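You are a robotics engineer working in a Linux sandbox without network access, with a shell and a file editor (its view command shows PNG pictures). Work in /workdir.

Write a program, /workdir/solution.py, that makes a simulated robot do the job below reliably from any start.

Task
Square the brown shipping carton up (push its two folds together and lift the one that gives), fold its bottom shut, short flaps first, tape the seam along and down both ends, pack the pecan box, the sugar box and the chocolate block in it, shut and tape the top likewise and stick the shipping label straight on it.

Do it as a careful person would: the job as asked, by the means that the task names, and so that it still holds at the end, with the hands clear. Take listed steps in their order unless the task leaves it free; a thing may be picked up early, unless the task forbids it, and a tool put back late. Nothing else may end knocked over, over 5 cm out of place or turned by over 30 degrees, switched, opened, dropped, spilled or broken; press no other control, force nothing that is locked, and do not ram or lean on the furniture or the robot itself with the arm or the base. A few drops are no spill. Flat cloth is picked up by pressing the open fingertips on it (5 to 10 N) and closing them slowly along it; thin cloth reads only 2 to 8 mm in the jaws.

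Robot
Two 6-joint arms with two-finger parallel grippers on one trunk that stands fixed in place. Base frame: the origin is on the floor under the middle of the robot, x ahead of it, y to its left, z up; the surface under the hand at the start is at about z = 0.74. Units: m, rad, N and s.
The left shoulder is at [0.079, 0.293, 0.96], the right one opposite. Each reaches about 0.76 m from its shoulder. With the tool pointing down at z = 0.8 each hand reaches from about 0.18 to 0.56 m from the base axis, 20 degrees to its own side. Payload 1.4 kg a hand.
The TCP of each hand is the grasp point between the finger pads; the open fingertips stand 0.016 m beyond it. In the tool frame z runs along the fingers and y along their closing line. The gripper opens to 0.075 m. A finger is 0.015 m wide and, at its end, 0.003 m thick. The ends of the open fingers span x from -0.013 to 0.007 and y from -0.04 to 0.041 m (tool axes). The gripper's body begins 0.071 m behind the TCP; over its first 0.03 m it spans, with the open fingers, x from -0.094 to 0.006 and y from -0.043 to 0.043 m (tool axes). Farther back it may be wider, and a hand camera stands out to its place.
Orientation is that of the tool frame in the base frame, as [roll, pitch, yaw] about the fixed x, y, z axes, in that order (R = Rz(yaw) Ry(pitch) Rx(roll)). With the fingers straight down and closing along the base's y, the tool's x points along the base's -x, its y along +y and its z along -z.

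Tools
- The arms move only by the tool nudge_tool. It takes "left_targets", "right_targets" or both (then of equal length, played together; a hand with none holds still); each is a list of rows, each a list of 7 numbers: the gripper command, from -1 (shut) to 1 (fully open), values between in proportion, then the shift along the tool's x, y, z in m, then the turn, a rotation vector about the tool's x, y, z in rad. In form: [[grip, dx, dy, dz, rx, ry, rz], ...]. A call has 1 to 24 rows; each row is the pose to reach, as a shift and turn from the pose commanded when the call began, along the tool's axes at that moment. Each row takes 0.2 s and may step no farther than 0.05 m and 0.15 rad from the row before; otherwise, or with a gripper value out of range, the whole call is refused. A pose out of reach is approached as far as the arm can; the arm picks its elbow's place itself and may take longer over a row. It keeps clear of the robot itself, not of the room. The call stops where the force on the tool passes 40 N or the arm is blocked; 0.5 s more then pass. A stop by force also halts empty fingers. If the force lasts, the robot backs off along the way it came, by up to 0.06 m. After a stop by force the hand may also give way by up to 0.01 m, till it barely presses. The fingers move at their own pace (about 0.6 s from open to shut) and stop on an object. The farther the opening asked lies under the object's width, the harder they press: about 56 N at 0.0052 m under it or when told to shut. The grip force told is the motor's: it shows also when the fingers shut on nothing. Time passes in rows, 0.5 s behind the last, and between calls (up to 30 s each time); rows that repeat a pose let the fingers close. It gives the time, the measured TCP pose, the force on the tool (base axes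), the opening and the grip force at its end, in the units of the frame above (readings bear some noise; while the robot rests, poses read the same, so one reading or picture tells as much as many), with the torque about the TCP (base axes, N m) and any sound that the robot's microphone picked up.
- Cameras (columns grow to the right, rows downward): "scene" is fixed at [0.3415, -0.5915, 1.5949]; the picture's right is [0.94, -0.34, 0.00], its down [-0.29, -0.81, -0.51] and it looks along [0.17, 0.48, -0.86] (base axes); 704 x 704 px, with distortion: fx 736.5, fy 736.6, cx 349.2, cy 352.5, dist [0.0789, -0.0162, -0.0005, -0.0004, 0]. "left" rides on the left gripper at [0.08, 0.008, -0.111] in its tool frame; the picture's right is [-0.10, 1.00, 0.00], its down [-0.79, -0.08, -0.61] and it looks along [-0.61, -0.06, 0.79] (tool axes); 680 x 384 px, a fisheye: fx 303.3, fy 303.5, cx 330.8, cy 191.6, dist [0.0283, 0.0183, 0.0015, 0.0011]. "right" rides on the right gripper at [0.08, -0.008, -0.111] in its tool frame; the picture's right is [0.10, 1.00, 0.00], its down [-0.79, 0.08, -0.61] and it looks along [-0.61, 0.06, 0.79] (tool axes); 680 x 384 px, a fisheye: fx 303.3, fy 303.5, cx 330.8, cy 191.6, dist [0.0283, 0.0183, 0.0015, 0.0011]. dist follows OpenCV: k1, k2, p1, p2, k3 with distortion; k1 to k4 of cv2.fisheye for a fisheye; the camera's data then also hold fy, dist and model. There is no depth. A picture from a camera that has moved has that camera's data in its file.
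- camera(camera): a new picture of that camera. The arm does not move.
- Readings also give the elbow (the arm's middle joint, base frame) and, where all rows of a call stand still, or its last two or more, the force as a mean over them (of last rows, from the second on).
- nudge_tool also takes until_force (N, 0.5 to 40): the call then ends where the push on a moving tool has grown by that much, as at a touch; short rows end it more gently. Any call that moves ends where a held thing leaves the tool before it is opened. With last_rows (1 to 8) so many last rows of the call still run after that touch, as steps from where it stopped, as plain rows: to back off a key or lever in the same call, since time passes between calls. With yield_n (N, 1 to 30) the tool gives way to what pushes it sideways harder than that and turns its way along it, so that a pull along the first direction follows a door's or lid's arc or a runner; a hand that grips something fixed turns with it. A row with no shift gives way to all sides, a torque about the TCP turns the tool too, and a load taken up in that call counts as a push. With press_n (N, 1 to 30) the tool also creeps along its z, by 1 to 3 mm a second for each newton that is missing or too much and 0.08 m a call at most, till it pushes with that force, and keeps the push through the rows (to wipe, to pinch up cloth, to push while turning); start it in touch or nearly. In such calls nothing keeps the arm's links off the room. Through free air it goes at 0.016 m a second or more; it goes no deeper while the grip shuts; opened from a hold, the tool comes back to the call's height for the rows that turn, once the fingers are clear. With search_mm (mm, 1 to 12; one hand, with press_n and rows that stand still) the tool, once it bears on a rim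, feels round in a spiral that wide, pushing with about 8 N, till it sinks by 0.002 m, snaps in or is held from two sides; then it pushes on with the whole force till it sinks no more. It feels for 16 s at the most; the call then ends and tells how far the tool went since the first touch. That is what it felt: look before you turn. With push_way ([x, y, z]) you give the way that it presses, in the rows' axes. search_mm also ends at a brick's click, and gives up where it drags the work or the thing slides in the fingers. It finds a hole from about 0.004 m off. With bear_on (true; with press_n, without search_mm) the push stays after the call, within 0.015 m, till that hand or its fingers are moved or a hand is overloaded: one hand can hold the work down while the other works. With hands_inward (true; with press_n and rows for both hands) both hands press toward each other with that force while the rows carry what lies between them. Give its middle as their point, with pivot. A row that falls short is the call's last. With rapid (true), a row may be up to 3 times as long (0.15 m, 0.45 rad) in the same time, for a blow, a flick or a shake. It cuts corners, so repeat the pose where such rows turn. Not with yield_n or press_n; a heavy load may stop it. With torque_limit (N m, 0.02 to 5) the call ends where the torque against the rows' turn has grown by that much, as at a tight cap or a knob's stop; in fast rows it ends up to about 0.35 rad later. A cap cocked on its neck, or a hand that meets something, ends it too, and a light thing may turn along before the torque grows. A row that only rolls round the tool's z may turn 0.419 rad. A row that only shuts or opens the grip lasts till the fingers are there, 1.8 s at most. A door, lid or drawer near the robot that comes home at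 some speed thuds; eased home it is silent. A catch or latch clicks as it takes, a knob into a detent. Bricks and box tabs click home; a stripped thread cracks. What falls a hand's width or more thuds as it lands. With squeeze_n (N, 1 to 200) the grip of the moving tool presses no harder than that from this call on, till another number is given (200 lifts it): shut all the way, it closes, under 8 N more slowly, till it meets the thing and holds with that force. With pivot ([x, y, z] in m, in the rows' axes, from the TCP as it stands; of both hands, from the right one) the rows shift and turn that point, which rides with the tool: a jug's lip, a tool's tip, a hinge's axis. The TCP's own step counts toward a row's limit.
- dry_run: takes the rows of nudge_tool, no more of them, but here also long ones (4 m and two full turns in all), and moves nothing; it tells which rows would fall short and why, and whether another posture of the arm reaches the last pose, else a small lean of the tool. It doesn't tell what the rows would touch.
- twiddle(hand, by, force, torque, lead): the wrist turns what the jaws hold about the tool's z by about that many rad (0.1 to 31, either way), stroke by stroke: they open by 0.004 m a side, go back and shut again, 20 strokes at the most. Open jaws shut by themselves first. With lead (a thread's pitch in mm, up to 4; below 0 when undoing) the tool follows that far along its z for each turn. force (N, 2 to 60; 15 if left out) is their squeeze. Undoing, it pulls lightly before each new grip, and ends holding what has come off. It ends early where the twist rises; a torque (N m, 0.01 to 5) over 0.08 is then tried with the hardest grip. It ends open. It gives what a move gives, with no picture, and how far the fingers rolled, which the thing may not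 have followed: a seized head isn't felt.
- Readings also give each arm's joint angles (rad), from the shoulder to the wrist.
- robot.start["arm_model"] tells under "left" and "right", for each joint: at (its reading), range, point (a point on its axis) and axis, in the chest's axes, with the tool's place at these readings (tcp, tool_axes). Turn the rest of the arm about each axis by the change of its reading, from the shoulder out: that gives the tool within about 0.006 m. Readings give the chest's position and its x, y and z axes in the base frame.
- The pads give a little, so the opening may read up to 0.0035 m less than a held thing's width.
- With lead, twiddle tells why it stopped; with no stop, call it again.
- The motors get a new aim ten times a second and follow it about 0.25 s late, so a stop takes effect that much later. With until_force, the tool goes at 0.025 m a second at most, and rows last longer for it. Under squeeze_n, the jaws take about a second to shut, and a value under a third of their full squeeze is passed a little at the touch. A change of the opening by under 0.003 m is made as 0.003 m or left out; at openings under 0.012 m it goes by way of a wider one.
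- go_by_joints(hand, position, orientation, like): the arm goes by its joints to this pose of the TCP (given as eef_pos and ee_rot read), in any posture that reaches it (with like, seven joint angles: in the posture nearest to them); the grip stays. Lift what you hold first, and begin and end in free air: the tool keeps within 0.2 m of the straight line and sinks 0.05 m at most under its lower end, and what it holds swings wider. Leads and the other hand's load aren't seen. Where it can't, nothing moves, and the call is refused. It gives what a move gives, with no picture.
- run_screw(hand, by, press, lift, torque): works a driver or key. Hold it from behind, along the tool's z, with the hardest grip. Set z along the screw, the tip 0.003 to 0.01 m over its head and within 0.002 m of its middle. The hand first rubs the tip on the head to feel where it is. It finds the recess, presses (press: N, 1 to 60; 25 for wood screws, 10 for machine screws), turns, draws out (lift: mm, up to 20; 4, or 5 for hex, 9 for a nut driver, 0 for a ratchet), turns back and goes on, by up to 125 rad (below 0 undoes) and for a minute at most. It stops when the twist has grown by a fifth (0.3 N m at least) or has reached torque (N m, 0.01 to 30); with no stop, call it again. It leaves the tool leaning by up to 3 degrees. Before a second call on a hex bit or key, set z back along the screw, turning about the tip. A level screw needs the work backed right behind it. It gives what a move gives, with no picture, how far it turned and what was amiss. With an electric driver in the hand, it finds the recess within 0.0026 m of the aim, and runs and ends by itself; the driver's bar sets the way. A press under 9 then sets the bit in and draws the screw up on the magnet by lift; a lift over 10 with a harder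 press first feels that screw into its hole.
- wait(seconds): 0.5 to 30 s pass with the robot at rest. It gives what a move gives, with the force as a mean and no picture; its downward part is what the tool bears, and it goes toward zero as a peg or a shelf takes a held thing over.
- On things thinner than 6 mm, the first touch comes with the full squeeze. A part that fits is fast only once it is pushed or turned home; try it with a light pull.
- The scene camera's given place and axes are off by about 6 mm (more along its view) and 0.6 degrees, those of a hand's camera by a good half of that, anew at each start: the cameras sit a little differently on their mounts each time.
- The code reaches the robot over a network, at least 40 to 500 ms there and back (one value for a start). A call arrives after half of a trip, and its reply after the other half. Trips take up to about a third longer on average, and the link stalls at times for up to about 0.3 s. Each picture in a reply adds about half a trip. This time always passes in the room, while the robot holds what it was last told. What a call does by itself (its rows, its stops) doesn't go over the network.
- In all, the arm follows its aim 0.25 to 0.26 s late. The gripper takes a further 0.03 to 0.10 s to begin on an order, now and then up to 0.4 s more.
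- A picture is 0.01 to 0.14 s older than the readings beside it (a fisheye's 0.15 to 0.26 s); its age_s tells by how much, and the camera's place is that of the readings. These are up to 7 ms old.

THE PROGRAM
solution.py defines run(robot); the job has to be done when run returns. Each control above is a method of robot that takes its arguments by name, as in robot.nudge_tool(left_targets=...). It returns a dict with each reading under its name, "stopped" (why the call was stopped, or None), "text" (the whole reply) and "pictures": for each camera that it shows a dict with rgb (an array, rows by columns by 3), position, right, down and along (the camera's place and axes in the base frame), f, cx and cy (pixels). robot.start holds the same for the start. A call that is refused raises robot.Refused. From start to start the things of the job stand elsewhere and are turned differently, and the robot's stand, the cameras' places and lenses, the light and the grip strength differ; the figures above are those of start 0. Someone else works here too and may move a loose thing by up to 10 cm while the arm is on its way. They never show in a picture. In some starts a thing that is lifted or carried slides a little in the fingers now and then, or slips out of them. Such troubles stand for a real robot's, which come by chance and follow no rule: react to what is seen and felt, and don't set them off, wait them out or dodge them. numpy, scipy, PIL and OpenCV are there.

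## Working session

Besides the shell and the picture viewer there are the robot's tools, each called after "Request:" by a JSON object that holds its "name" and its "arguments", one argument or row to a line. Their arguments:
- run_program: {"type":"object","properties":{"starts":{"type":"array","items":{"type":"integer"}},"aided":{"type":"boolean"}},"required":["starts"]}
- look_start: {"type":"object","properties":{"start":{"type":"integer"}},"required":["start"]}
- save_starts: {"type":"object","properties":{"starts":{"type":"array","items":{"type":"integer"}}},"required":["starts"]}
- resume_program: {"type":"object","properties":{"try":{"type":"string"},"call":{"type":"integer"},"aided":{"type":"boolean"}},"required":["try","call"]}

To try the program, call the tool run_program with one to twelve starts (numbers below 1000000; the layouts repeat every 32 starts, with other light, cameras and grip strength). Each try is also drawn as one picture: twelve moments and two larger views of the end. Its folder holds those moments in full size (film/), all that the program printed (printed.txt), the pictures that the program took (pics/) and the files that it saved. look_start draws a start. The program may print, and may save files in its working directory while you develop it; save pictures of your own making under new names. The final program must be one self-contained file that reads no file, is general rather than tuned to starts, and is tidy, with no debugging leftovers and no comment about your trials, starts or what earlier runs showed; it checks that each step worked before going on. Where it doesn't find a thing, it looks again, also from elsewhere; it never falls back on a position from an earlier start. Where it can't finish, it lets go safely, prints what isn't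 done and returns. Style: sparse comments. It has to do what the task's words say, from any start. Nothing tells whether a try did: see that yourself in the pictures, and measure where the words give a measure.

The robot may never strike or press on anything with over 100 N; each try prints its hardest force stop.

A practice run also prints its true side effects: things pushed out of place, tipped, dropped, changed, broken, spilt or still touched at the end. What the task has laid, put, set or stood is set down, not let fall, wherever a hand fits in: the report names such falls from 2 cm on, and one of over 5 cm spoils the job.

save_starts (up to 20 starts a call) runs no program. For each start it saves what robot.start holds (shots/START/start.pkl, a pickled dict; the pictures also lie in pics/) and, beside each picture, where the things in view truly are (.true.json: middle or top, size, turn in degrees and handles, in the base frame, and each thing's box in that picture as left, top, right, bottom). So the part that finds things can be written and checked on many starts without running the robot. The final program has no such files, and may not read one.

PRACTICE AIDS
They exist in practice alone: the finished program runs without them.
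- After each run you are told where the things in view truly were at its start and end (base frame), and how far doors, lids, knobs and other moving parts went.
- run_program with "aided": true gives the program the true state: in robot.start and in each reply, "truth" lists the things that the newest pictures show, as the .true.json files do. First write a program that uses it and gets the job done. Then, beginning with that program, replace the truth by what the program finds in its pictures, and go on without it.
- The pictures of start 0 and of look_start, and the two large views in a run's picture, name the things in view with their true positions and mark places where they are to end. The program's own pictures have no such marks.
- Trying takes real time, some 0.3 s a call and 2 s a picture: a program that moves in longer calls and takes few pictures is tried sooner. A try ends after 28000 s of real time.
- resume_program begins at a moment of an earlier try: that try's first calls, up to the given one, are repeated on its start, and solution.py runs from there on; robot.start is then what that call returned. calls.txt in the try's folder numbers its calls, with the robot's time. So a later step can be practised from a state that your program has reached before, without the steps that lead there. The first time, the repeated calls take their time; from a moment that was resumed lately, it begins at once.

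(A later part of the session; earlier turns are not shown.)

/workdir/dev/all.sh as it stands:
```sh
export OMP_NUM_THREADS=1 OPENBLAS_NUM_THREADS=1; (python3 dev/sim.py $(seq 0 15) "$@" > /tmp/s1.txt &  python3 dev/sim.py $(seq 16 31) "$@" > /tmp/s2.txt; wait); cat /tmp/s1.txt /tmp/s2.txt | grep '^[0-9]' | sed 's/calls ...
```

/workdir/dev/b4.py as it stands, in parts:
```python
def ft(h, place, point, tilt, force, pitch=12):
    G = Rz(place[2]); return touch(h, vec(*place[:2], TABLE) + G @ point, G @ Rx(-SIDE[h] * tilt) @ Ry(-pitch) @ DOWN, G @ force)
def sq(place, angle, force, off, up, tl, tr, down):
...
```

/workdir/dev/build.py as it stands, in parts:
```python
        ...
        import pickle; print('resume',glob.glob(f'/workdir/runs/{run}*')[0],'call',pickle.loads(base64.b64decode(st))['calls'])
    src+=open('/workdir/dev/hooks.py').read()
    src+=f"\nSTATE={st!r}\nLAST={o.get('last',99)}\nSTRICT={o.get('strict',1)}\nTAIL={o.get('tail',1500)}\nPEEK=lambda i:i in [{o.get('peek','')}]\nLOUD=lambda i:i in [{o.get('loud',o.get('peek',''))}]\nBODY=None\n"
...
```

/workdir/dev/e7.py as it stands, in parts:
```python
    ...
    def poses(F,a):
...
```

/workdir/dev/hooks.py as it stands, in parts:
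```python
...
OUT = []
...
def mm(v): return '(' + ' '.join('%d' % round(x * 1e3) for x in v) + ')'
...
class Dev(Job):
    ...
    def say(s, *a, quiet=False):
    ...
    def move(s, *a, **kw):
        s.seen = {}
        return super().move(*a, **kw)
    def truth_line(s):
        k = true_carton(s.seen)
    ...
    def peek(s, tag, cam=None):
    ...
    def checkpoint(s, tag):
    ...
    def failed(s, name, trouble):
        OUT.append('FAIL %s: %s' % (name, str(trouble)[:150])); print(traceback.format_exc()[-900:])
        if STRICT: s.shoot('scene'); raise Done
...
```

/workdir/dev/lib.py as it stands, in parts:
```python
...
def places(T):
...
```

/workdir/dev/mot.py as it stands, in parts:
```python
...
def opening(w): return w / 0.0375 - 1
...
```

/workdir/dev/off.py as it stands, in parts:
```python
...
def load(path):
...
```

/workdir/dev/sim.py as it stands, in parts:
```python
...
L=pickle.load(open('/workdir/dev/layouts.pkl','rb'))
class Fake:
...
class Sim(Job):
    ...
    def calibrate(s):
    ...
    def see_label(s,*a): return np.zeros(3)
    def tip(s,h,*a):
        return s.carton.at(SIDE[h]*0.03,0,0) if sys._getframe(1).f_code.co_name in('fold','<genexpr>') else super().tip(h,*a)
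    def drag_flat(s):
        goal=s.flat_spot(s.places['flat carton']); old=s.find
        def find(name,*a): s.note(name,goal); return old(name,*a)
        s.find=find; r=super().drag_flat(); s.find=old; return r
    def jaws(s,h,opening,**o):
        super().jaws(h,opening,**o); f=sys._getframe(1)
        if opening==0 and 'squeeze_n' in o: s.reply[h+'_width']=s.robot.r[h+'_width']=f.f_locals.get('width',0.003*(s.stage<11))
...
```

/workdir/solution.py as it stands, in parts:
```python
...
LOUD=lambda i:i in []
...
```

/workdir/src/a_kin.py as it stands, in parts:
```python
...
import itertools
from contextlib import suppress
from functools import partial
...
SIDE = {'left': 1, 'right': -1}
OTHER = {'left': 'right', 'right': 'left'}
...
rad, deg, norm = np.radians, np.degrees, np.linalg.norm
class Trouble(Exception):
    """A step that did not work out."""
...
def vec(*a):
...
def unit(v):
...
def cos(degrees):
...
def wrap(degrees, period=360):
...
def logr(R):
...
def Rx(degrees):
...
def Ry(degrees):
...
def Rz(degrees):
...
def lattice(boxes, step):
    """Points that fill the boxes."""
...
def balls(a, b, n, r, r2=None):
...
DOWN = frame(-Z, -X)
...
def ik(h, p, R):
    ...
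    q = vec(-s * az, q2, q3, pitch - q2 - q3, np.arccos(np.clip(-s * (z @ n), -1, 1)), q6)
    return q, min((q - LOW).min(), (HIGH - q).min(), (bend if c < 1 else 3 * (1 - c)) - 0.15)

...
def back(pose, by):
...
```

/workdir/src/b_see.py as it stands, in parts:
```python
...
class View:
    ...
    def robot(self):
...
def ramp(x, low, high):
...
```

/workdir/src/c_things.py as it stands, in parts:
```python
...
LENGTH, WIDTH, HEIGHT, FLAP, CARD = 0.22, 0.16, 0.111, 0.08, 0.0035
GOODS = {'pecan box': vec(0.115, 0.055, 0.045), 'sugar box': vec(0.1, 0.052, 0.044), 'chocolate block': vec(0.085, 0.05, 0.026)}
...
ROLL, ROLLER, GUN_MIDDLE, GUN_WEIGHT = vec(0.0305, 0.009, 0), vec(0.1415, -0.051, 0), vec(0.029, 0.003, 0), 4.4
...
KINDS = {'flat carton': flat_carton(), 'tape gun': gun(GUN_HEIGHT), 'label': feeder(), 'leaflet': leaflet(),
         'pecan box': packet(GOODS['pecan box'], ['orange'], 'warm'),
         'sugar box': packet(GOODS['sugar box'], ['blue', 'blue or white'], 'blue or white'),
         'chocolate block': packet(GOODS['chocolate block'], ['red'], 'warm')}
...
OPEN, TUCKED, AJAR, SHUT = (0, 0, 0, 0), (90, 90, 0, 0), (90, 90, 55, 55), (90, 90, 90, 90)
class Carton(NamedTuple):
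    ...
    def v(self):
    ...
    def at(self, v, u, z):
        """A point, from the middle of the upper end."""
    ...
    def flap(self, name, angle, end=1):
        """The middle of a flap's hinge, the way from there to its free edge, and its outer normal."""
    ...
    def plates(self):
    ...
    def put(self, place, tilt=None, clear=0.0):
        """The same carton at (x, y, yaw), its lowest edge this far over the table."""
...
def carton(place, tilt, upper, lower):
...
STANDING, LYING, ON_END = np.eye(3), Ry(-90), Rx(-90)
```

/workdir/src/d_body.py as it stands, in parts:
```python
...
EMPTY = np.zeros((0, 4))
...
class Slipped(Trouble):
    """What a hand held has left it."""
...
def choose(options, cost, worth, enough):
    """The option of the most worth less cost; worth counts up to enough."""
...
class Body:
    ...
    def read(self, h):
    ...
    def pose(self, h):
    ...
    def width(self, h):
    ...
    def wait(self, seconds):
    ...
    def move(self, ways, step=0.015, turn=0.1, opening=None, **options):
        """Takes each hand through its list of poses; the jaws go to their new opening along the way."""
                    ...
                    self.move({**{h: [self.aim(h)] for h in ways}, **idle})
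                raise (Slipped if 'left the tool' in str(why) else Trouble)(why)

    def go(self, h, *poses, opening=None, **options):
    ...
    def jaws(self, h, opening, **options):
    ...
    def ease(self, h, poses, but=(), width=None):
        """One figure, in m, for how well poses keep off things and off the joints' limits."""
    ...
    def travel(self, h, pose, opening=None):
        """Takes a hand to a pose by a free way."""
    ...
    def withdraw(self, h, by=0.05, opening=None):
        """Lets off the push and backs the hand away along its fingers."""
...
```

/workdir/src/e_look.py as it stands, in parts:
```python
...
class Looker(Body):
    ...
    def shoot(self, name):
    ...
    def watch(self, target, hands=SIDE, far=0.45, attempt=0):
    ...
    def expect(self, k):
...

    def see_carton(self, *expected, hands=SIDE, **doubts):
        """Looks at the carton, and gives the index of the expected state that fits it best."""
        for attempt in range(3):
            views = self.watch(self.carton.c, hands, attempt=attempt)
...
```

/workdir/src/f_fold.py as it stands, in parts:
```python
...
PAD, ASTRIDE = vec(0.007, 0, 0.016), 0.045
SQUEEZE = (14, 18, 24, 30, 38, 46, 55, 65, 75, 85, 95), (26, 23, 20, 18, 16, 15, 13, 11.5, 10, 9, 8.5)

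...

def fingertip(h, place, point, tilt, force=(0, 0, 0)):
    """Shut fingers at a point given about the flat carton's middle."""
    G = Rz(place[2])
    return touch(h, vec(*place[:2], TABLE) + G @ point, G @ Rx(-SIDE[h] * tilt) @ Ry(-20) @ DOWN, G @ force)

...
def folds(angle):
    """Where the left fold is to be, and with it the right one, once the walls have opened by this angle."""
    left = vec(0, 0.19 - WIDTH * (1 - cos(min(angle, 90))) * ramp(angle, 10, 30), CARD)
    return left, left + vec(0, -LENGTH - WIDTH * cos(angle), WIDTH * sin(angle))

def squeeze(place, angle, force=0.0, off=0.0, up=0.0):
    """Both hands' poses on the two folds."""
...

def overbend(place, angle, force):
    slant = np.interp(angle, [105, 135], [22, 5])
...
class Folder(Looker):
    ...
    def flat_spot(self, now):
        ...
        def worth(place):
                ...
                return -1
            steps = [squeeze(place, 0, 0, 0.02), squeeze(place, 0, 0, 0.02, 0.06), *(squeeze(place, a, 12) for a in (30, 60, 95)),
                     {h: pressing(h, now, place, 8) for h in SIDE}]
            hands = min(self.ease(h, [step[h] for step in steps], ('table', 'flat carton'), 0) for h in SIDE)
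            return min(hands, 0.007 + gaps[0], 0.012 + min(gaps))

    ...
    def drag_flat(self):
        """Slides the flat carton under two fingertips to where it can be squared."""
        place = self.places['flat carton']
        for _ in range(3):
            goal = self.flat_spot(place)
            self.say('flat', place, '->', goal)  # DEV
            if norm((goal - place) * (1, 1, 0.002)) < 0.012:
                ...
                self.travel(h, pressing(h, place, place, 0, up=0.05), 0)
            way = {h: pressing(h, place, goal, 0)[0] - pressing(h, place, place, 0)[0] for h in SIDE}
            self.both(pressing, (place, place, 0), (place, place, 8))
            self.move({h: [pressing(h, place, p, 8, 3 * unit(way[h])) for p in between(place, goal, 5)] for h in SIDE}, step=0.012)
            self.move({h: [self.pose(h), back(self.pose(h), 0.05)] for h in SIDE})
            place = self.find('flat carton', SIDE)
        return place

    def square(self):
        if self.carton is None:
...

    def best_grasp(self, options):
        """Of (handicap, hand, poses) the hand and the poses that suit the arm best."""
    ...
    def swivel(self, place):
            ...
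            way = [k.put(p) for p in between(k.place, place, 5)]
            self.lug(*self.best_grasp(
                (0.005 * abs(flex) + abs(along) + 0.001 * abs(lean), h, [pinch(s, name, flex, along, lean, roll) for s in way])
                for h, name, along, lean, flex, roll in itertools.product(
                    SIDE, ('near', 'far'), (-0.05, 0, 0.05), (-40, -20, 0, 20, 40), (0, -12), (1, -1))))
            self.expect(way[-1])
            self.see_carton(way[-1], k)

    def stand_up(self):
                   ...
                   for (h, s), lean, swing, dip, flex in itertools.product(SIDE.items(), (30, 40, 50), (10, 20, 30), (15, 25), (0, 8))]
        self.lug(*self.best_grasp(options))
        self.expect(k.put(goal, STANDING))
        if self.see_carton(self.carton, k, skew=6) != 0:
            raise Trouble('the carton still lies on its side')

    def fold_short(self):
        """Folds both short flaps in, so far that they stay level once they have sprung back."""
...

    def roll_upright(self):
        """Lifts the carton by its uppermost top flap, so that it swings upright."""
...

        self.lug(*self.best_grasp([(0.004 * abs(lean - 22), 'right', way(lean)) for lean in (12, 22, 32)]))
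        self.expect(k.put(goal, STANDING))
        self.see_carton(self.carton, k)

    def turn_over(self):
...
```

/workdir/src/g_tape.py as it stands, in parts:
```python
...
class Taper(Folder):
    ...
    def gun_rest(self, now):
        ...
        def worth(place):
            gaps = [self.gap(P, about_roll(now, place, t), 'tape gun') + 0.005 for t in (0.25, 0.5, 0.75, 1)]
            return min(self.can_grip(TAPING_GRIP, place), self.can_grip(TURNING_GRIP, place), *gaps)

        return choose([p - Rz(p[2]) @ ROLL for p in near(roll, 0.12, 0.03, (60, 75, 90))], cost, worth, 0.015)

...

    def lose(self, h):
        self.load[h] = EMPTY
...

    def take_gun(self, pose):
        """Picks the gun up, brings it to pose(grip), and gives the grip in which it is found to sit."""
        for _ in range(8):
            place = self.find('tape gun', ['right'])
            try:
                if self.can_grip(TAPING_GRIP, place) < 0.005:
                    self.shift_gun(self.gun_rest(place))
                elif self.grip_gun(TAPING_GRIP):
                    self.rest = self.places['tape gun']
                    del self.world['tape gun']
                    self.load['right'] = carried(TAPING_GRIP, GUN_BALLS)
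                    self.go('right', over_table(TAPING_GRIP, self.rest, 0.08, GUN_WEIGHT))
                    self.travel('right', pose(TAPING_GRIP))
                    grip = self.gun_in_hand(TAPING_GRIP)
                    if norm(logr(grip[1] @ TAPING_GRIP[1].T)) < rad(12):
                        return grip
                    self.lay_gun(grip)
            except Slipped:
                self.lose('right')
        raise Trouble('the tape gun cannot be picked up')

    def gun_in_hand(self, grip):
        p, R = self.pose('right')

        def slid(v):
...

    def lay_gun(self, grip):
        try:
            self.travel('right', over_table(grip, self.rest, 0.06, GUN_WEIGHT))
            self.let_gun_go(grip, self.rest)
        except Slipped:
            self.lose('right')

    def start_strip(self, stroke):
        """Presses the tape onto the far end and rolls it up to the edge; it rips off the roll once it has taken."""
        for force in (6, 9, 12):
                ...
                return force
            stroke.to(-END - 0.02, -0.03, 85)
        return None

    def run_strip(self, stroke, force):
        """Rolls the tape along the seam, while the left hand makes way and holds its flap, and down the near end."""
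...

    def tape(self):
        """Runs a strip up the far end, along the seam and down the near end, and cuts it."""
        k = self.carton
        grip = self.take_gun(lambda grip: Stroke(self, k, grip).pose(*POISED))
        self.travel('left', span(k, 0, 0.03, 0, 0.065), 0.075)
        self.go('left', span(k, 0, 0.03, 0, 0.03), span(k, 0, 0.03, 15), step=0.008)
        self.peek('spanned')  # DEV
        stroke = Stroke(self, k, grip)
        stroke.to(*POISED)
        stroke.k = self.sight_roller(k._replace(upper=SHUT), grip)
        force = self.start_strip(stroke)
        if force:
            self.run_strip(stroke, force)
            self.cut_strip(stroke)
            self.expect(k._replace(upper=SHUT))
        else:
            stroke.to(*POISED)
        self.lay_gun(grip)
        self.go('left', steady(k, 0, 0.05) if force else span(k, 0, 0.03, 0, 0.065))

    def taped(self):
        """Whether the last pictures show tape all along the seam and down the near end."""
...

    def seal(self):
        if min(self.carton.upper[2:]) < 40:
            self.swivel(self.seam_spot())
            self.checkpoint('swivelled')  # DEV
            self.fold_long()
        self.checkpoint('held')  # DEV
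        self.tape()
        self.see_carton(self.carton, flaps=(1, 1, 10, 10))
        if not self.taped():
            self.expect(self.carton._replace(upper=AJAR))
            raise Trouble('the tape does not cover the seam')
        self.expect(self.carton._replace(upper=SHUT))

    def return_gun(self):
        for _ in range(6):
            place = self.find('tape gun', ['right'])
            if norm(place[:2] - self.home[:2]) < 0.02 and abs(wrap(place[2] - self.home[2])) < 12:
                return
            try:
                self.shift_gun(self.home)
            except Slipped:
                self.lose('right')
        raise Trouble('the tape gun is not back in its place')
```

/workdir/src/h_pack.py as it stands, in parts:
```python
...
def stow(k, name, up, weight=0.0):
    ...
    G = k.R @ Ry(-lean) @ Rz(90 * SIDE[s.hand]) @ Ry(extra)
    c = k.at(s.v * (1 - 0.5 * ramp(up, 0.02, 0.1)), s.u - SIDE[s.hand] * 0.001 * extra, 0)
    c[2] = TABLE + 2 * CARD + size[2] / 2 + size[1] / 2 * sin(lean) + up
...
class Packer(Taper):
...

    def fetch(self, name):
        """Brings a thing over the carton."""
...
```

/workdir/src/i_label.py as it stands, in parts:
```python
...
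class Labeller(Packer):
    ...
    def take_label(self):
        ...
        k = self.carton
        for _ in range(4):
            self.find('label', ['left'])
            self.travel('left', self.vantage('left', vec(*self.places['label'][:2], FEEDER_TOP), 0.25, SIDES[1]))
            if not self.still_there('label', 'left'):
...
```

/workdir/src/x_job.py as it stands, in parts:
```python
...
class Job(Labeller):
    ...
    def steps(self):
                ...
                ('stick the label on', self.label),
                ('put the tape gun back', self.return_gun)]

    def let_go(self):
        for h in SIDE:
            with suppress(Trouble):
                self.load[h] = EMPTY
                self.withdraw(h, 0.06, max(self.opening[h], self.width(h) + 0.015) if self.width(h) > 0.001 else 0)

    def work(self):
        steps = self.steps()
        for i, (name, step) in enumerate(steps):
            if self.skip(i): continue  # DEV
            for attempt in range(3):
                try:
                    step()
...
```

View /tmp/a.png

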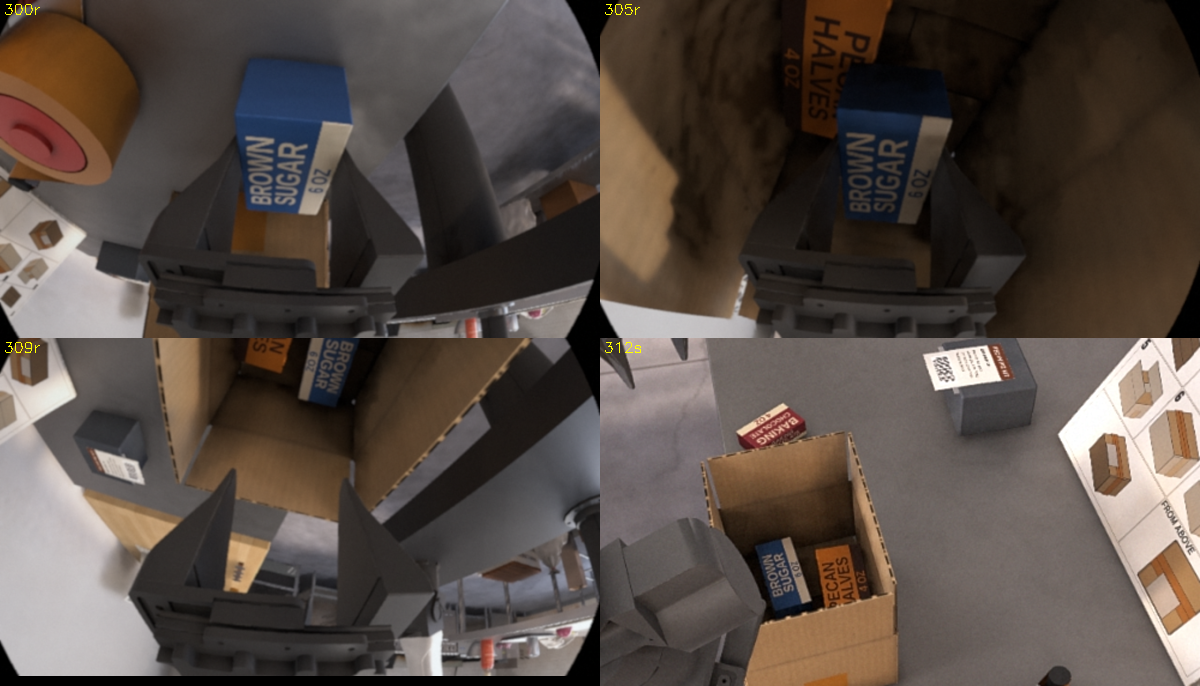

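```bash
cd /workdir; cp -r src /tmp/src_082; python3 - <<'E'
def sub(path, *pairs):
    s=open(path).read()
    for a,b in pairs:
        assert s.count(a)==1,(path,a[:60],s.count(a))
        s=s.replace(a,b)
    open(path,'w').write(s)
def between(path,a,b,new):
    s=open(path).read(); i=s.index(a); j=s.index(b,i) if b else len(s); open(path,'w').write(s[:i]+new+s[j:])

sub('src/a_kin.py',
 ("from contextlib import suppress","from contextlib import contextmanager, suppress"),
 ("(bend if c < 1 else 3 * (1 - c)) - 0.15)","10 * (l1 + l2 - np.hypot(a, b)) - 0.015)"))

s=open('src/d_body.py').read().rstrip('\n')+'''

    def let_go(self):
        """Lets off all push at once, opens the jaws if they hold something, and backs both hands away."""
        with suppress(Trouble):
            self.move({h: [self.pose(h)] for h in SIDE})
        for h in SIDE:
            with suppress(Trouble):
                self.load[h] = EMPTY
                self.withdraw(h, 0.06, max(self.opening[h], self.width(h) + 0.015) if self.width(h) > 0.001 else 0)

'''
open('src/d_body.py','w').write(s)
between('src/x_job.py','    def let_go(self):','    def work(self):','')
sub('src/x_job.py',("for attempt in range(3):","for _ in range(4):"))

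between('src/e_look.py','    def see_carton(',None,'''    def see_carton(self, *expected, enough=0.75, **doubts):
        """Looks at the carton, which is in one of these states."""
        for attempt in range(3):
            views, fits = self.watch(self.carton.c, attempt=attempt), []
            for k in expected:
                fits.append(self.match_carton(views, k, **doubts))
                if fits[-1][1] > enough:
                    break
            k, share = max(fits, key=lambda found: found[1])
            if share > 0.55:
                return self.expect(k)
        raise Trouble('the carton is not as expected')

    def approach(self, *stops):
        """Takes hands to the carton, each to (hand, pose, opening), and makes sure that it has not been moved meanwhile."""
        for stop in stops:
            self.travel(*stop)
        k, views = self.carton, [self.shoot(name) for name in ('scene', *SIDE)]
        seen, share = self.match_carton(views, k, spread=None)
        if share < 0.7:
            seen, share = self.match_carton(views, k)
        if share > 0.6 and norm((seen.place - k.place) * (1, 1, 0.002)) > 0.022:
            self.expect(seen)
            raise Trouble('the carton has been moved')

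    @contextmanager
    def handling(self, *outcomes, **doubts):
        """Looks afterwards which of these states the carton is in, whether or not the handling went through."""
        try:
            yield
            self.expect(outcomes[0])
        except Trouble as trouble:
            print(trouble)
            self.failed('handling', trouble)  # DEV
            self.let_go()
            self.world['carton'] = self.world['carton'] + outcomes[0].plates()
            doubts['enough'] = 1
        self.see_carton(*outcomes, **doubts)

''')

F='src/f_fold.py'
sub(F,("SQUEEZE = (14, 18, 24, 30, 38, 46, 55, 65, 75, 85, 95), (26, 23, 20, 18, 16, 15, 13, 11.5, 10, 9, 8.5)",
"""PRISING = ((11, 23, 8), (18, 27, 22), (33, 25, 12)), ((11, 26, 18), (11, 27, 10), (22, 30, 26), (33, 27, 16))
SQUEEZE = (38, 18), (46, 15), (55, 13), (65, 11.5), (75, 10), (85, 9), (95, 8.5)"""),
("def fingertip(h, place, point, tilt, force=(0, 0, 0)):","def fingertip(h, place, point, tilt, force=(0, 0, 0), pitch=20):"),
("G @ Rx(-SIDE[h] * tilt) @ Ry(-20) @ DOWN, G @ force)","G @ Rx(-SIDE[h] * tilt) @ Ry(-pitch) @ DOWN, G @ force)"),
("* ramp(angle, 10, 30), CARD)","* ramp(angle, 33, 70), CARD)"))
between(F,'def squeeze(','def overbend(','''def squeeze(h, place, angle, force=0.0, tilt=None, off=0.0, up=0.0):
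    """A hand on its fold. At first the left one is a stop that stands on the table, and the right one lifts."""
    (A, C), late = folds(angle), ramp(angle, 33, 46)
    push, landed = force * unit(A - C), up == 0
    if h == 'left':
        return fingertip(h, place, A + vec(0, 0.008 - 0.004 * late, up - 0.0035 + 0.006 * late), np.interp(angle, [33, 55, 105], [25, 15, 57]),
                         vec(0, min(0, 3 * (1 - late) - push[1]), -10 * landed * (1 - late) - 0.7 * push[2] * late), 16 + 4 * late)
    return fingertip(h, place, C + vec(0, -0.004 * ramp(angle, 20, 90) - off, up - np.interp(angle, [0, 11], [0.0035, 0.008])),
                     tilt or np.interp(angle, [33, 90], [9, -15]), push - 3 * landed * (angle < 5) * Z, 12 + 8 * late)


''')
between(F,"            steps = [squeeze(place, 0, 0, 0.02)","            return min(hands, 0.007","""            steps = (0, 0, None, 0.016, 0.001), (0, 0, None, 0.016, 0.06), (18, 29, 22), (33, 27, 12), (60, 12), (95, 9)
            hands = min(self.ease(h, [pressing(h, now, place, 8), *(squeeze(h, shifted(place, 0.012), *step) for step in steps)],
                                  ('table', 'flat carton'), 0) for h in SIDE)
""")
sub(F,('''def fingertip(''','''def shifted(place, left):
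    return place + Rz(place[2]) @ Y * left


def fingertip('''),
("""        place = self.places['flat carton']
        for _ in range(3):
            goal""","""        place = self.find('flat carton', SIDE)
        for _ in range(4):
            goal"""),
("""            way = {h: pressing(h, place, goal, 0)[0] - pressing(h, place, place, 0)[0] for h in SIDE}
            self.both(pressing, (place, place, 0), (place, place, 8))
            self.move({h: [pressing(h, place, p, 8, 3 * unit(way[h])) for p in between(place, goal, 5)] for h in SIDE}, step=0.012)
            self.move({h: [self.pose(h), back(self.pose(h), 0.05)] for h in SIDE})
""","""            if self.still_there('flat carton', 'scene', *SIDE):
                way = {h: pressing(h, place, goal, 0)[0] - pressing(h, place, place, 0)[0] for h in SIDE}
                self.both(pressing, (place, place, 0), (place, place, 8))
                self.move({h: [pressing(h, place, p, 8, 3 * unit(way[h])) for p in between(place, goal, 5)] for h in SIDE}, step=0.012)
                self.move({h: [self.pose(h), back(self.pose(h), 0.05)] for h in SIDE})
"""))
between(F,'    def square(self):','    def best_grasp(','''    def push_folds(self, place, angle, *how):
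        """Pushes both folds; gives how much farther apart the fingertips are than the folds at this angle."""
        self.both(squeeze, (place, angle, *how))
        spare = norm(self.tip('left') - self.tip('right')) - norm(np.subtract(*folds(angle)))
        self.peek('push %d %s spare %d' % (angle, how, spare * 1e3))  # DEV
        if spare < -0.016 - 0.02 * (angle > 35):
            raise Trouble('a fingertip has slid off its fold')
        return spare

    def prise(self, place):
        """Pushes and lifts, rocking the right fingers, till the walls part."""
        shut = self.push_folds(place, 11, 15, 8)
        for steps in (*PRISING, PRISING[1]):
            if [self.push_folds(place, *step) for step in steps][-1] < shut + 0.008:
                return
        self.both(squeeze, (place, 11, 12), (place, 0, 3))
        raise Trouble('the folds do not give')

    def square(self):
        angle = 90 + self.carton.skew if self.carton else 0
        if angle < 15:
            if self.carton:
                self.note('flat carton', self.carton.place)
                del self.world['carton']
            self.carton, angle = None, 0
            place = self.drag_flat()
            del self.world['flat carton']
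            self.expect(carton(place, LYING, OPEN, OPEN)._replace(skew=-88.0).put(place))
        place = shifted(self.carton.place, 0.012 + LENGTH / 2 + WIDTH / 2 * cos(angle) - folds(angle)[0][1])
        outcomes = [self.carton._replace(skew=skew).put(shifted(place, aside)) for skew, aside in ((0, -0.07), (-25, -0.06), (-50, -0.03), (-80, 0))]
        with self.handling(*outcomes, skew=12):
            self.approach(*((h, squeeze(h, place, angle, 0, None, 0.028, 0.06), 0) for h in SIDE))
            self.both(squeeze, (place, angle, 0, None, 0.028, 0.001), (place, angle, 0, None, 0.028))
            self.push_folds(place, angle, 7)
            if angle < 33:
                self.prise(place)
            for step in SQUEEZE:
                if step[0] > angle:
                    self.push_folds(place, *step)
            self.go('right', overbend(place, 105, 10))
            self.withdraw('left', 0.1)
            self.go('right', *(overbend(place, a, 10) for a in (115, 125, 137)))
            self.wait(15)
            self.peek('over')  # DEV
            self.go('right', *(overbend(place, a, force) for a, force in ((110, 5), (90, 0), (75, -1), (60, -2))))
            self.withdraw('right')
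        if abs(self.carton.skew) > 14:
            raise Trouble('the carton is not square')

    def lug(self, h, poses):
        """Pinches a flap at the first pose, and takes the carton through the others."""
        self.approach((h, back(poses[0], 0.055), 0.05))
        self.go(h, poses[0])
        self.jaws(h, 0, squeeze_n=200)
        if not 0.001 < self.width(h) < 0.008:
            raise Trouble('no flap came between the fingers')
        self.go(h, *poses[1:])
        self.peek('lugged')  # DEV
        self.withdraw(h, 0.06, 0.05)

''')
sub(F,("""        for _ in range(3):
            k = self.carton
            if norm((k.place""","""        for _ in range(4):
            k = self.carton
            if norm((k.place"""),
("""            self.lug(*self.best_grasp(
                (0.005 * abs(flex) + abs(along) + 0.001 * abs(lean), h, [pinch(s, name, flex, along, lean, roll) for s in way])
                for h, name, along, lean, flex, roll in itertools.product(
                    SIDE, ('near', 'far'), (-0.05, 0, 0.05), (-40, -20, 0, 20, 40), (0, -12), (1, -1))))
            self.expect(way[-1])
            self.see_carton(way[-1], k)
""","""            with self.handling(way[-1], k):
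                self.lug(*self.best_grasp(
                    (0.005 * abs(flex) + abs(along) + 0.001 * abs(lean), h, [pinch(s, name, flex, along, lean, roll) for s in way])
                    for h, name, along, lean, flex, roll in itertools.product(
                        SIDE, ('near', 'far'), (-0.05, 0, 0.05), (-40, -20, 0, 20, 40), (0, -12), (1, -1))))
"""),
("""        self.lug(*self.best_grasp(options))
        self.expect(k.put(goal, STANDING))
        if self.see_carton(self.carton, k, skew=6) != 0:
            raise""","""        with self.handling(k.put(goal, STANDING), k, skew=6):
            self.lug(*self.best_grasp(options))
        if self.carton.R[2, 2] < 0.5:
            raise"""))
between(F,'    def fold_short(self):','    def roll_upright(','''    def poke_flaps(self):
        k = self.carton
        with self.handling(k._replace(upper=(50, 50, 0, 0), skew=0.0), k, flaps=(15, 15, 3, 3)):
            self.approach(*((h, poke(k, h, 0, off=0.03), 0) for h in SIDE))
            self.both(partial(poke, k), (5, 1), (10, 2), (20, 3), (35, 4), (65, 4), (95, 4), step=0.012)
            self.wait(3)
            self.peek('poked')  # DEV
            self.both(partial(poke, k), (70,), (45, 0, 0.01), (20, 0, 0.04))

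    def tuck_flaps(self):
        k, angles = self.carton, dict.fromkeys(SIDE, 138)
        with self.handling(k._replace(upper=TUCKED), k, flaps=(10, 10, 3, 3)):
            self.approach(*((h, tuck(k, h, 45, off=0.035), 0) for h in SIDE))
            self.both(partial(tuck, k), (50,), (90, 4), (115, 5), (138, 6), step=0.012)
            for _ in range(3):
                for h in SIDE:
                    hinge, d, n = k.flap(h, 150)
                    tip = self.tip(h, PAD) - hinge
                    angles[h] = min(165, angles[h] + 0.8 * deg(np.arctan2(tip @ n - 0.002, tip @ d)))
                self.move({h: [tuck(k, h, angles[h], 6)] for h in SIDE}, step=0.008)
            self.wait(15)
            self.peek('tucked %d %d' % tuple(angles.values()))  # DEV
            self.both(partial(tuck, k), (110,), (80,), (50, 0, 0.03))

    def fold_short(self):
        """Folds both short flaps in, so far that they stay level once they have sprung back."""
        self.swivel(self.carton_spot(TUCK_PLACE))
        if min(self.carton.upper[:2]) < 35:
            self.poke_flaps()
        if min(self.carton.upper[:2]) > 20:
            self.tuck_flaps()
        if min(self.carton.upper[:2]) < 65:
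            raise Trouble('a short flap has not stayed down')

    def fold_long(self):
        """Folds the long flaps down one by one, each against the other hand, and lets them spring half open."""
        k, angles = self.carton, vec(0, 10, 22, 35, 50, 70, 90)
        levers = np.interp(angles, [35, 70], [0.052, 0.06])
        forces = np.minimum(0.024 * angles, 0.5) / levers + 4 * (angles == 90)
        across = forces * cos(angles)

        def fold(h, counter):
            self.move({h: [shove(k, h, *step) for step in zip(angles, levers, forces)], OTHER[h]: counter}, step=0.01)
            self.peek('down')  # DEV
            if max((self.tip(h) - k.at(SIDE[h] * 0.03, 0, 0)) @ way for way in (SIDE[h] * k.v, Z)) > 0.02:
                raise Trouble('a long flap does not go down')

        with self.handling(*(k._replace(upper=upper) for upper in (AJAR, (90, 90, 55, 0), TUCKED)), flaps=(1, 1, 10, 10)):
            self.approach(('left', astride(k, off=0.02, up=0.05), ASTRIDE))
            self.go('left', astride(k, off=0.02, up=0.025), astride(k, off=0.01))
            self.travel('right', shove(k, 'right', 0, 0.052, off=0.03), 0)
            fold('right', [astride(k, force) for force in across])
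            self.go('left', astride(k, off=0.02), astride(k, off=0.02, up=0.05))
            self.expect(k._replace(upper=(90, 90, 90, 0)))
            self.travel('left', shove(k, 'left', 0, 0.052, off=0.03), 0)
            fold('left', [shove(k, 'right', 90, 0.06, 10 + 0.8 * force, side=0.7 * force) for force in across])
            self.wait(12)
            self.both(partial(shove, k), (70, 0.06), (45, 0.06, 0, 0.015))
        if min(self.carton.upper[2:]) < 40:
            raise Trouble('a long flap is not folded')

    def roll_on_end(self):
        """Lifts the carton between both hands, and rolls it forward by a quarter turn."""
        k, force = self.carton, 7
        goal = self.carton_spot(ROLL_PLACE)
        with self.handling(carton(goal - vec(0.02, 0, 0), ON_END, OPEN, SHUT), k.put(goal)):
            self.approach(*((h, clasp(h, k.place, 0, off=0.03), opening) for h, opening in (('left', 0), ('right', 0.068))))
            self.both(clasp, (k.place, 0), (k.place, 0, 0, force), (goal, 0, 0.008, force), step=0.01, turn=0.06)
            self.both(clasp, *((goal, angle, 0.012, force) for angle in between(7.5, 90, 12)), step=0.012, turn=0.07)
            self.peek('rolled')  # DEV
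            self.both(clasp, (goal, 90, -0.004, force), (goal, 90, -0.002), (goal, 90, 0, 0, 0.03), step=0.008)

''')
sub(F,("""        self.lug(*self.best_grasp([(0.004 * abs(lean - 22), 'right', way(lean)) for lean in (12, 22, 32)]))
        self.expect(k.put(goal, STANDING))
        self.see_carton(self.carton, k)
""","""        with self.handling(k.put(goal, STANDING), k):
            self.lug(*self.best_grasp([(0.004 * abs(lean - 22), 'right', way(lean)) for lean in (12, 22, 32)]))
"""))
E
grep -n "see_carton" src/*.py
```

```text
src/e_look.py:130:    def see_carton(self, *expected, enough=0.75, **doubts):
src/e_look.py:167:        self.see_carton(*outcomes, **doubts)
src/g_tape.py:310:        self.see_carton(self.carton, flaps=(1, 1, 10, 10))
src/h_pack.py:85:        self.see_carton(k)
```

```bash
cd /workdir; cat > dev/ed.py <<'E'
def sub(path, *pairs):
    path='/workdir/'+path; s=open(path).read()
    for a,b in pairs:
        assert s.count(a)==1,(path,a[:60],s.count(a))
        s=s.replace(a,b)
    open(path,'w').write(s)
def between(path,a,b,new):
    path='/workdir/'+path; s=open(path).read(); i=s.index(a); j=s.index(b,i) if b else len(s); open(path,'w').write(s[:i]+new+s[j:])
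E
python3 - <<'E'
exec(open('/workdir/dev/ed.py').read())
sub('src/f_fold.py',("if spare < -0.016 - 0.02 * (angle > 35):","if spare < (-0.06 if angle > 35 else -0.02):"))
sub('src/d_body.py',("""                raise (Slipped if 'left the tool' in str(why) else Trouble)(why)
""","""                if 'left the tool' in str(why):
                    self.load = dict.fromkeys(SIDE, EMPTY)
                    raise Slipped(why)
                raise Trouble(why)
"""))
G='src/g_tape.py'
between(G,'    def lose(self, h):','    def gun_in_hand(','''    def take_gun(self, pose):
        """Picks the gun up, brings it to pose(grip), and gives the grip in which it is found to sit."""
        for attempt in range(8):
            place, grip = self.find('tape gun', ['right']), TAPING_GRIP
            try:
                if self.can_grip(grip, place) < 0.007 + 0.001 * attempt * (attempt % 2):
                    self.shift_gun(self.gun_rest(place))
                elif self.grip_gun(grip):
                    self.rest = self.places['tape gun']
                    del self.world['tape gun']
                    self.load['right'] = carried(grip, GUN_BALLS)
                    self.go('right', over_table(grip, self.rest, 0.06, GUN_WEIGHT))
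                    self.travel('right', pose(grip))
                    grip = self.gun_in_hand(grip)
                    if norm(logr(grip[1] @ TAPING_GRIP[1].T)) < rad(12):
                        return grip
                    self.lay_gun(grip)
            except Trouble as trouble:
                print(trouble)
                self.failed('gun', trouble)  # DEV
                self.lay_gun(grip)
        raise Trouble('the tape gun cannot be picked up')

''')
between(G,'    def lay_gun(self, grip):','    def start_strip(','''    def lay_gun(self, grip):
        """Lays the gun back, if the hand still has it."""
        with suppress(Slipped):
            if len(self.load['right']):
                self.travel('right', over_table(grip, self.rest, 0.06, GUN_WEIGHT))
                return self.let_gun_go(grip, self.rest)
        self.withdraw('right', 0.04, 0.06)

''')
between(G,'    def tape(self):','    def taped(','''    def tape(self):
        """Runs a strip up the far end, along the seam and down the near end, and cuts it."""
        k = self.carton
        grip = self.take_gun(lambda grip: Stroke(self, k, grip).pose(*POISED))
        try:
            self.approach(('left', span(k, 0, 0.03, 0, 0.065), 0.075))
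            self.go('left', span(k, 0, 0.03, 0, 0.03), span(k, 0, 0.03, 15), step=0.008)
            self.peek('spanned')  # DEV
            stroke = Stroke(self, k, grip)
            stroke.to(*POISED)
            stroke.k = self.sight_roller(k._replace(upper=SHUT), grip)
            self.run_strip(stroke, self.start_strip(stroke))
            self.cut_strip(stroke)
            self.expect(k._replace(upper=SHUT))
        finally:
            self.lay_gun(grip)
        self.go('left', steady(k, 0, 0.05))

''')
sub(G,("""            stroke.to(-END - 0.02, -0.03, 85)
        return None
""","""            stroke.to(-END - 0.02, -0.03, 85)
        stroke.to(*POISED)
        raise Trouble('the tape does not take')
"""))
between(G,'    def seal(self):',None,'''    def seal(self):
        if min(self.carton.upper[2:]) < 40:
            self.swivel(self.seam_spot())
            self.checkpoint('swivelled')  # DEV
            self.fold_long()
        self.checkpoint('held')  # DEV
        k = self.carton._replace(upper=AJAR)
        with self.handling(k._replace(upper=SHUT), k, flaps=(1, 1, 10, 10)):
            self.tape()
        taped = self.taped()
        self.expect(self.carton._replace(upper=SHUT if taped else AJAR))
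        if 'tape gun' not in self.world:
            with suppress(Trouble):
                self.bring_gun(self.rest, 0.05, 40)
        if not taped:
            raise Trouble('the tape does not cover the seam')

    def bring_gun(self, goal, off=0.02, turned=12):
        for _ in range(7):
            place = self.find('tape gun', ['right'])
            if norm(place[:2] - goal[:2]) < off and abs(wrap(place[2] - goal[2])) < turned:
                return
            try:
                self.shift_gun(goal)
            except Trouble as trouble:
                print(trouble)
                self.failed('gun', trouble)  # DEV
                self.withdraw('right', 0.06, 0.06)
        raise Trouble('the tape gun is not back in its place')

''')
sub('src/x_job.py',("('put the tape gun back', self.return_gun)","('put the tape gun back', lambda: self.bring_gun(self.home))"))
sub(G,("return choose([p - Rz(p[2]) @ ROLL for p in near(roll, 0.12, 0.03, (60, 75, 90))], cost, worth, 0.015)","return choose([p - Rz(p[2]) @ ROLL for p in near(roll, 0.12, 0.03, (60, 75, 90))], cost, worth, 0.022)"),
 ("gaps = [self.gap(P, about_roll(now, place, t), 'tape gun') + 0.005 for","gaps = [self.gap(P, about_roll(now, place, t), 'tape gun') + 0.012 for"))

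P='src/h_pack.py'
sub(P,("s.v * (1 - 0.5 * ramp(up, 0.02, 0.1))","s.v * (1 - 0.5 * ramp(up, *((0.02, 0.1) if s.lean else (0.055, 0.11))))"))
between(P,'    def fetch(self, name):',None,'''    def in_carton(self, place, rim=0.0):
        k = self.carton
        return (np.abs((vec(*place[:2], 0) - k.c) @ k.R)[:2] < vec(WIDTH, LENGTH) / 2 + rim).all()

    def pick(self, name, attempt):
        """Takes a thing up from the table, or else draws it to where it can be taken; tells whether it is held."""
        h, size = STOWAGE[name].hand, GOODS[name]
        room, self.places[name] = self.grasp_for(name, self.places[name])
        self.say('fetch', name, room, self.places[name])  # DEV
        if room < -0.002 * attempt:
            self.drag(h, name, size[2] * Z, 7, (-35, -15, 0, 15, 35, 145, 165, 180, 195, 215),
                      lambda place: min(place[0] - min(0.36, self.nearest), self.grasp_for(name, place)[0]))
        elif self.close_in(h, name, partial(goods_grasp, name), size[1] + 0.018, size[1], 40):
            del self.world[name]
            self.load[h] = carried(goods_grip(name), balls(X * (0.02 - size[0] / 2), X * (size[0] / 2 - 0.02), 4, 0.034))
            self.go(h, goods_grasp(name, self.places[name], 0.07))
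        return len(self.load[h]) > 0

    def lower(self, name):
        """Sets a held thing down in the carton: on the floor, or else on what is in its way."""
        h, k = STOWAGE[name].hand, self.carton
        self.go(h, *(stow(k, name, up, 2) for up in between(0.19, 0.065, 6)), step=0.02)
        short = 0.7 * np.clip(stow(k, name, 0.065)[0] - self.pose(h)[0], -0.008, 0.008) * (1, 1, 0)
        for aside in (0, -0.007, -0.012):
            high, low, down = ((p + short + aside * k.v, R) for p, R in (stow(k, name, 0.06, 2), stow(k, name, 0.025, 2), stow(k, name, -0.006)))
            self.go(h, high, low, step=0.012)
            self.say('low', short, self.pose(h)[0] - stow(k, name, 0.025)[0])  # DEV
            if self.pose(h)[0][2] < stow(k, name, 0.034)[0][2]:
                self.go(h, down, step=0.008)
                break
        self.peek('down', h)  # DEV
        self.go(h, self.pose(h))
        self.jaws(h, GOODS[name][1] + 0.008)
        self.load[h] = EMPTY

    def rise(self, name):
        """Takes the hand out of the carton."""
        h, k = STOWAGE[name].hand, self.carton
        p, R = self.pose(h)
        ups = [up for up in (0.1, 0.15, 0.19) if stow(k, name, up)[0][2] > p[2] + 0.03]
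        self.go(h, (p + 0.03 * k.R @ Ry(-STOWAGE[name].lean) @ Z, R), *(stow(k, name, up) for up in ups), step=0.02)
        self.peek('out', h)  # DEV

    def put_back(self, name):
        h, place = STOWAGE[name].hand, self.places[name]
        self.travel(h, goods_grasp(name, place, 0.07))
        self.go(h, goods_grasp(name, place, -0.002))
        self.load[h] = EMPTY
        self.note(name, place)
        self.withdraw(h, 0.06, GOODS[name][1] + 0.018)

    def pack(self, name):
        h, lost = STOWAGE[name].hand, None
        for attempt in range(9):
            self.swivel(self.carton_spot(TUCK_PLACE))
            try:
                if self.in_carton(self.find(name, [h])):
                    break
            except Trouble:
                if lost is None or not self.in_carton(lost, 0.04):
                    raise
                break
            try:
                if self.pick(name, attempt):
                    self.approach((h, stow(self.carton, name, 0.21, 2)))
                    self.lower(name)
                    self.rise(name)
                    break
            except Trouble as trouble:
                print(trouble)
                self.failed('pack', trouble)  # DEV
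                lost = self.pose(h)[0]
                if self.in_carton(lost):
                    self.rise(name)
                with suppress(Slipped):
                    if len(self.load[h]):
                        self.put_back(name)
                self.jaws(h, 0.06)
                self.see_carton(self.carton)
        else:
            raise Trouble(f'the {name} cannot be picked up')
        self.world.pop(name, None)
        self.see_carton(self.carton)

''')
sub('dev/hooks.py',("""        s.seen = {}
        return super().move(*a, **kw)
""","""        s.seen = {}; t = s.reply['time']
        try: return super().move(*a, **kw)
        except Slipped:
            OUT.append('SLIP #%d %.1fs %s' % (s.robot.n, s.reply['time'] - t, ' '.join(h[0] + mm(s.pose(h)[0]) for h in a[0]))); print(OUT[-1], s.reply['text'][:300]); raise
"""),("print(traceback.format_exc()[-900:])","print('#%d' % s.robot.n, ' '.join('%s:%d' % (f.name, f.lineno) for f in traceback.extract_tb(trouble.__traceback__)))"))
sub('dev/sim.py',("""    def tip(s,h,*a):
""","""    def push_folds(s,place,angle,*how): s.both(squeeze,(place,angle,*how)); return 0
    def tip(s,h,*a):
"""),("def find(name,*a): s.note(name,goal); return old(name,*a)","""seen=[]
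        def find(name,*a):
            if seen: s.note(name,goal)
            seen.append(1); return old(name,*a)"""))
E
bash dev/all.sh
```

```text
0 [1]push_folds l chocolate block -3
1 [1]square l chocolate block -8; [1]push_folds l chocolate block -5
3 [1]square l chocolate block -9; [1]push_folds l chocolate block -6
4 [1]square l chocolate block -16; [1]push_folds l chocolate block -14
6 [1]square l chocolate block -4; [1]push_folds l chocolate block -2
7 [1]square l chocolate block -9; [1]push_folds l chocolate block -6
8 [1]square r sugar box -4
9 [1]square l pecan box -13; [1]push_folds l pecan box -18
10 [1]square l chocolate block -17; [1]square r sugar box -3; [1]push_folds l chocolate block -15
11 [1]square l chocolate block -13; [1]push_folds l chocolate block -15
12 [1]square l chocolate block -2
13 [1]square l chocolate block -5; [1]push_folds l chocolate block -4
15 [1]square l chocolate block -10; [1]push_folds l chocolate block -8
17 [1]square l chocolate block -7; [1]push_folds l chocolate block -3
19 [1]square l chocolate block -6; [1]push_folds l chocolate block -6
21 [1]square l chocolate block -15; [1]push_folds l chocolate block -17
23 [1]square l chocolate block -9; [1]push_folds l chocolate block -14
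24 [1]square l pecan box -1; [1]push_folds l pecan box -1
26 [1]square l chocolate block -8; [1]push_folds l chocolate block -6; [10]run_strip arms -5; [10]cut_strip arms -7
27 [1]square l pecan box -6; [1]square r tape gun -1; [1]push_folds l pecan box -3
29 [1]square l pecan box -9; [1]square l chocolate block -1; [1]push_folds l pecan box -7
30 [1]square l pecan box -2
```

```bash
cd /workdir; cat > /tmp/t.py <<'E'
import sys; sys.argv=['x','99=1']
src=open('/workdir/dev/sim.py').read().split("o=dict(a.split")[0]; exec(src); LOUD=0
for n in (4,9,10,21,23,11):
    job=Sim(Fake(pickle.load(open(f'/workdir/shots/{n}/start.pkl','rb')))); job.true=L[n]; job.calibrate()
    now=L[n]['flat carton']; p=job.flat_spot(now)
    P=lattice(KINDS['flat carton'].solid,0.02)
    steps = (0, 0, None, 0.028, 0.001), (0, 0, None, 0.028, 0.06), (18, 29, 22), (33, 27, 12), (60, 12), (95, 9)
    print(n,now.round(2),p.round(2),round(choose.most,3),'gap %.3f'%job.gap(P,p,'flat carton'),{k[:3]:v.round(2).tolist() for k,v in L[n].items() if k in GOODS or k in('label','tape gun')})
    for h in SIDE: print('   ',h,[int(1e3*job.ease(h,[squeeze(h,shifted(p,0.012),*s)],('table','flat carton'),0)) for s in steps])
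E
python3 /tmp/t.py
```

```text
4 [ 0.42 -0.03 -0.  ] [ 0.4  -0.02 20.  ] 0.007 gap 0.006 {'pec': [0.4, 0.26, -87.0], 'sug': [0.32, -0.3, -92.0], 'cho': [0.27, 0.25, 129.0], 'lab': [0.52, 0.26, 0.0], 'tap': [0.49, -0.37, 10.0]}
    left [11, 27, 43, 42, 61, 42]
    right [41, 75, 63, 67, 78, 73]
9 [ 0.42 -0.08 -0.  ] [ 0.44 -0.08 20.  ] 0.007 gap 0.005 {'pec': [0.37, 0.24, -77.0], 'sug': [0.32, -0.35, -92.0], 'cho': [0.27, 0.23, 104.0], 'lab': [0.52, 0.21, 0.0], 'tap': [0.49, -0.42, 10.0]}
    left [12, 50, 64, 56, 91, 61]
    right [30, 60, 38, 45, 69, 71]
10 [ 0.41 -0.02  8.62] [  0.42  -0.04 -10.  ] 0.009 gap 0.040 {'pec': [0.45, 0.39, -100.0], 'sug': [0.4, -0.32, -86.0], 'cho': [0.41, 0.25, 94.0], 'lab': [0.61, 0.24, -20.0], 'tap': [0.64, -0.38, 8.13]}
    left [12, 48, 37, 31, 94, 72]
    right [1, 30, 76, 99, 93, 69]
21 [  0.47  -0.07 -31.46] [ 0.44 -0.02  0.  ] 0.01 gap 0.013 {'pec': [0.37, 0.44, 6.0], 'sug': [0.33, -0.29, -115.0], 'cho': [0.38, 0.23, 90.0], 'lab': [0.62, 0.3, 5.0], 'tap': [0.55, -0.39, -10.0]}
    left [12, 40, 29, 25, 77, 82]
    right [48, 69, 70, 92, 86, 68]
23 [ 0.48 -0.11  9.84] [  0.44  -0.08 -10.  ] 0.008 gap 0.008 {'pec': [0.4, 0.28, 12.0], 'sug': [0.34, -0.39, -108.0], 'cho': [0.42, 0.17, -133.0], 'lab': [0.56, 0.27, -12.0], 'tap': [0.54, -0.38, 30.85]}
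    left [13, 54, 23, 21, 88, 77]
    right [26, 66, 71, 94, 92, 72]
11 [ 0.52  0.03 24.25] [  0.42   0.02 -10.  ] 0.01 gap 0.032 {'pec': [0.5, 0.36, -88.0], 'sug': [0.37, -0.27, -101.0], 'cho': [0.41, 0.29, -95.0], 'lab': [0.62, 0.35, 29.0], 'tap': [0.65, -0.34, 11.9]}
    left [11, 41, 28, 23, 77, 63]
    right [8, 33, 85, 107, 90, 61]
```

```bash
cd /workdir; sed -i 's/steps = (0, 0, None, 0.016, 0.001), (0, 0, None, 0.016, 0.06)/steps = (0, 0, None, 0.028, 0.001), (0, 0, None, 0.028, 0.06)/' src/f_fold.py; python3 dev/sim.py 8 10 last=1; python3 dev/build.py peek=6,7,8 loud=99 strict=0 tail=450
```

```text
8 calls 55 rows 376 pics 33 6s [1]square carton in chocolate block -1; [1]square l chocolate block -21; [1]square r sugar box -2; [1]push_folds l chocolate block -23
10 calls 34 rows 188 pics 15 2s [1]square l chocolate block -2; [1]push_folds l chocolate block -5
```

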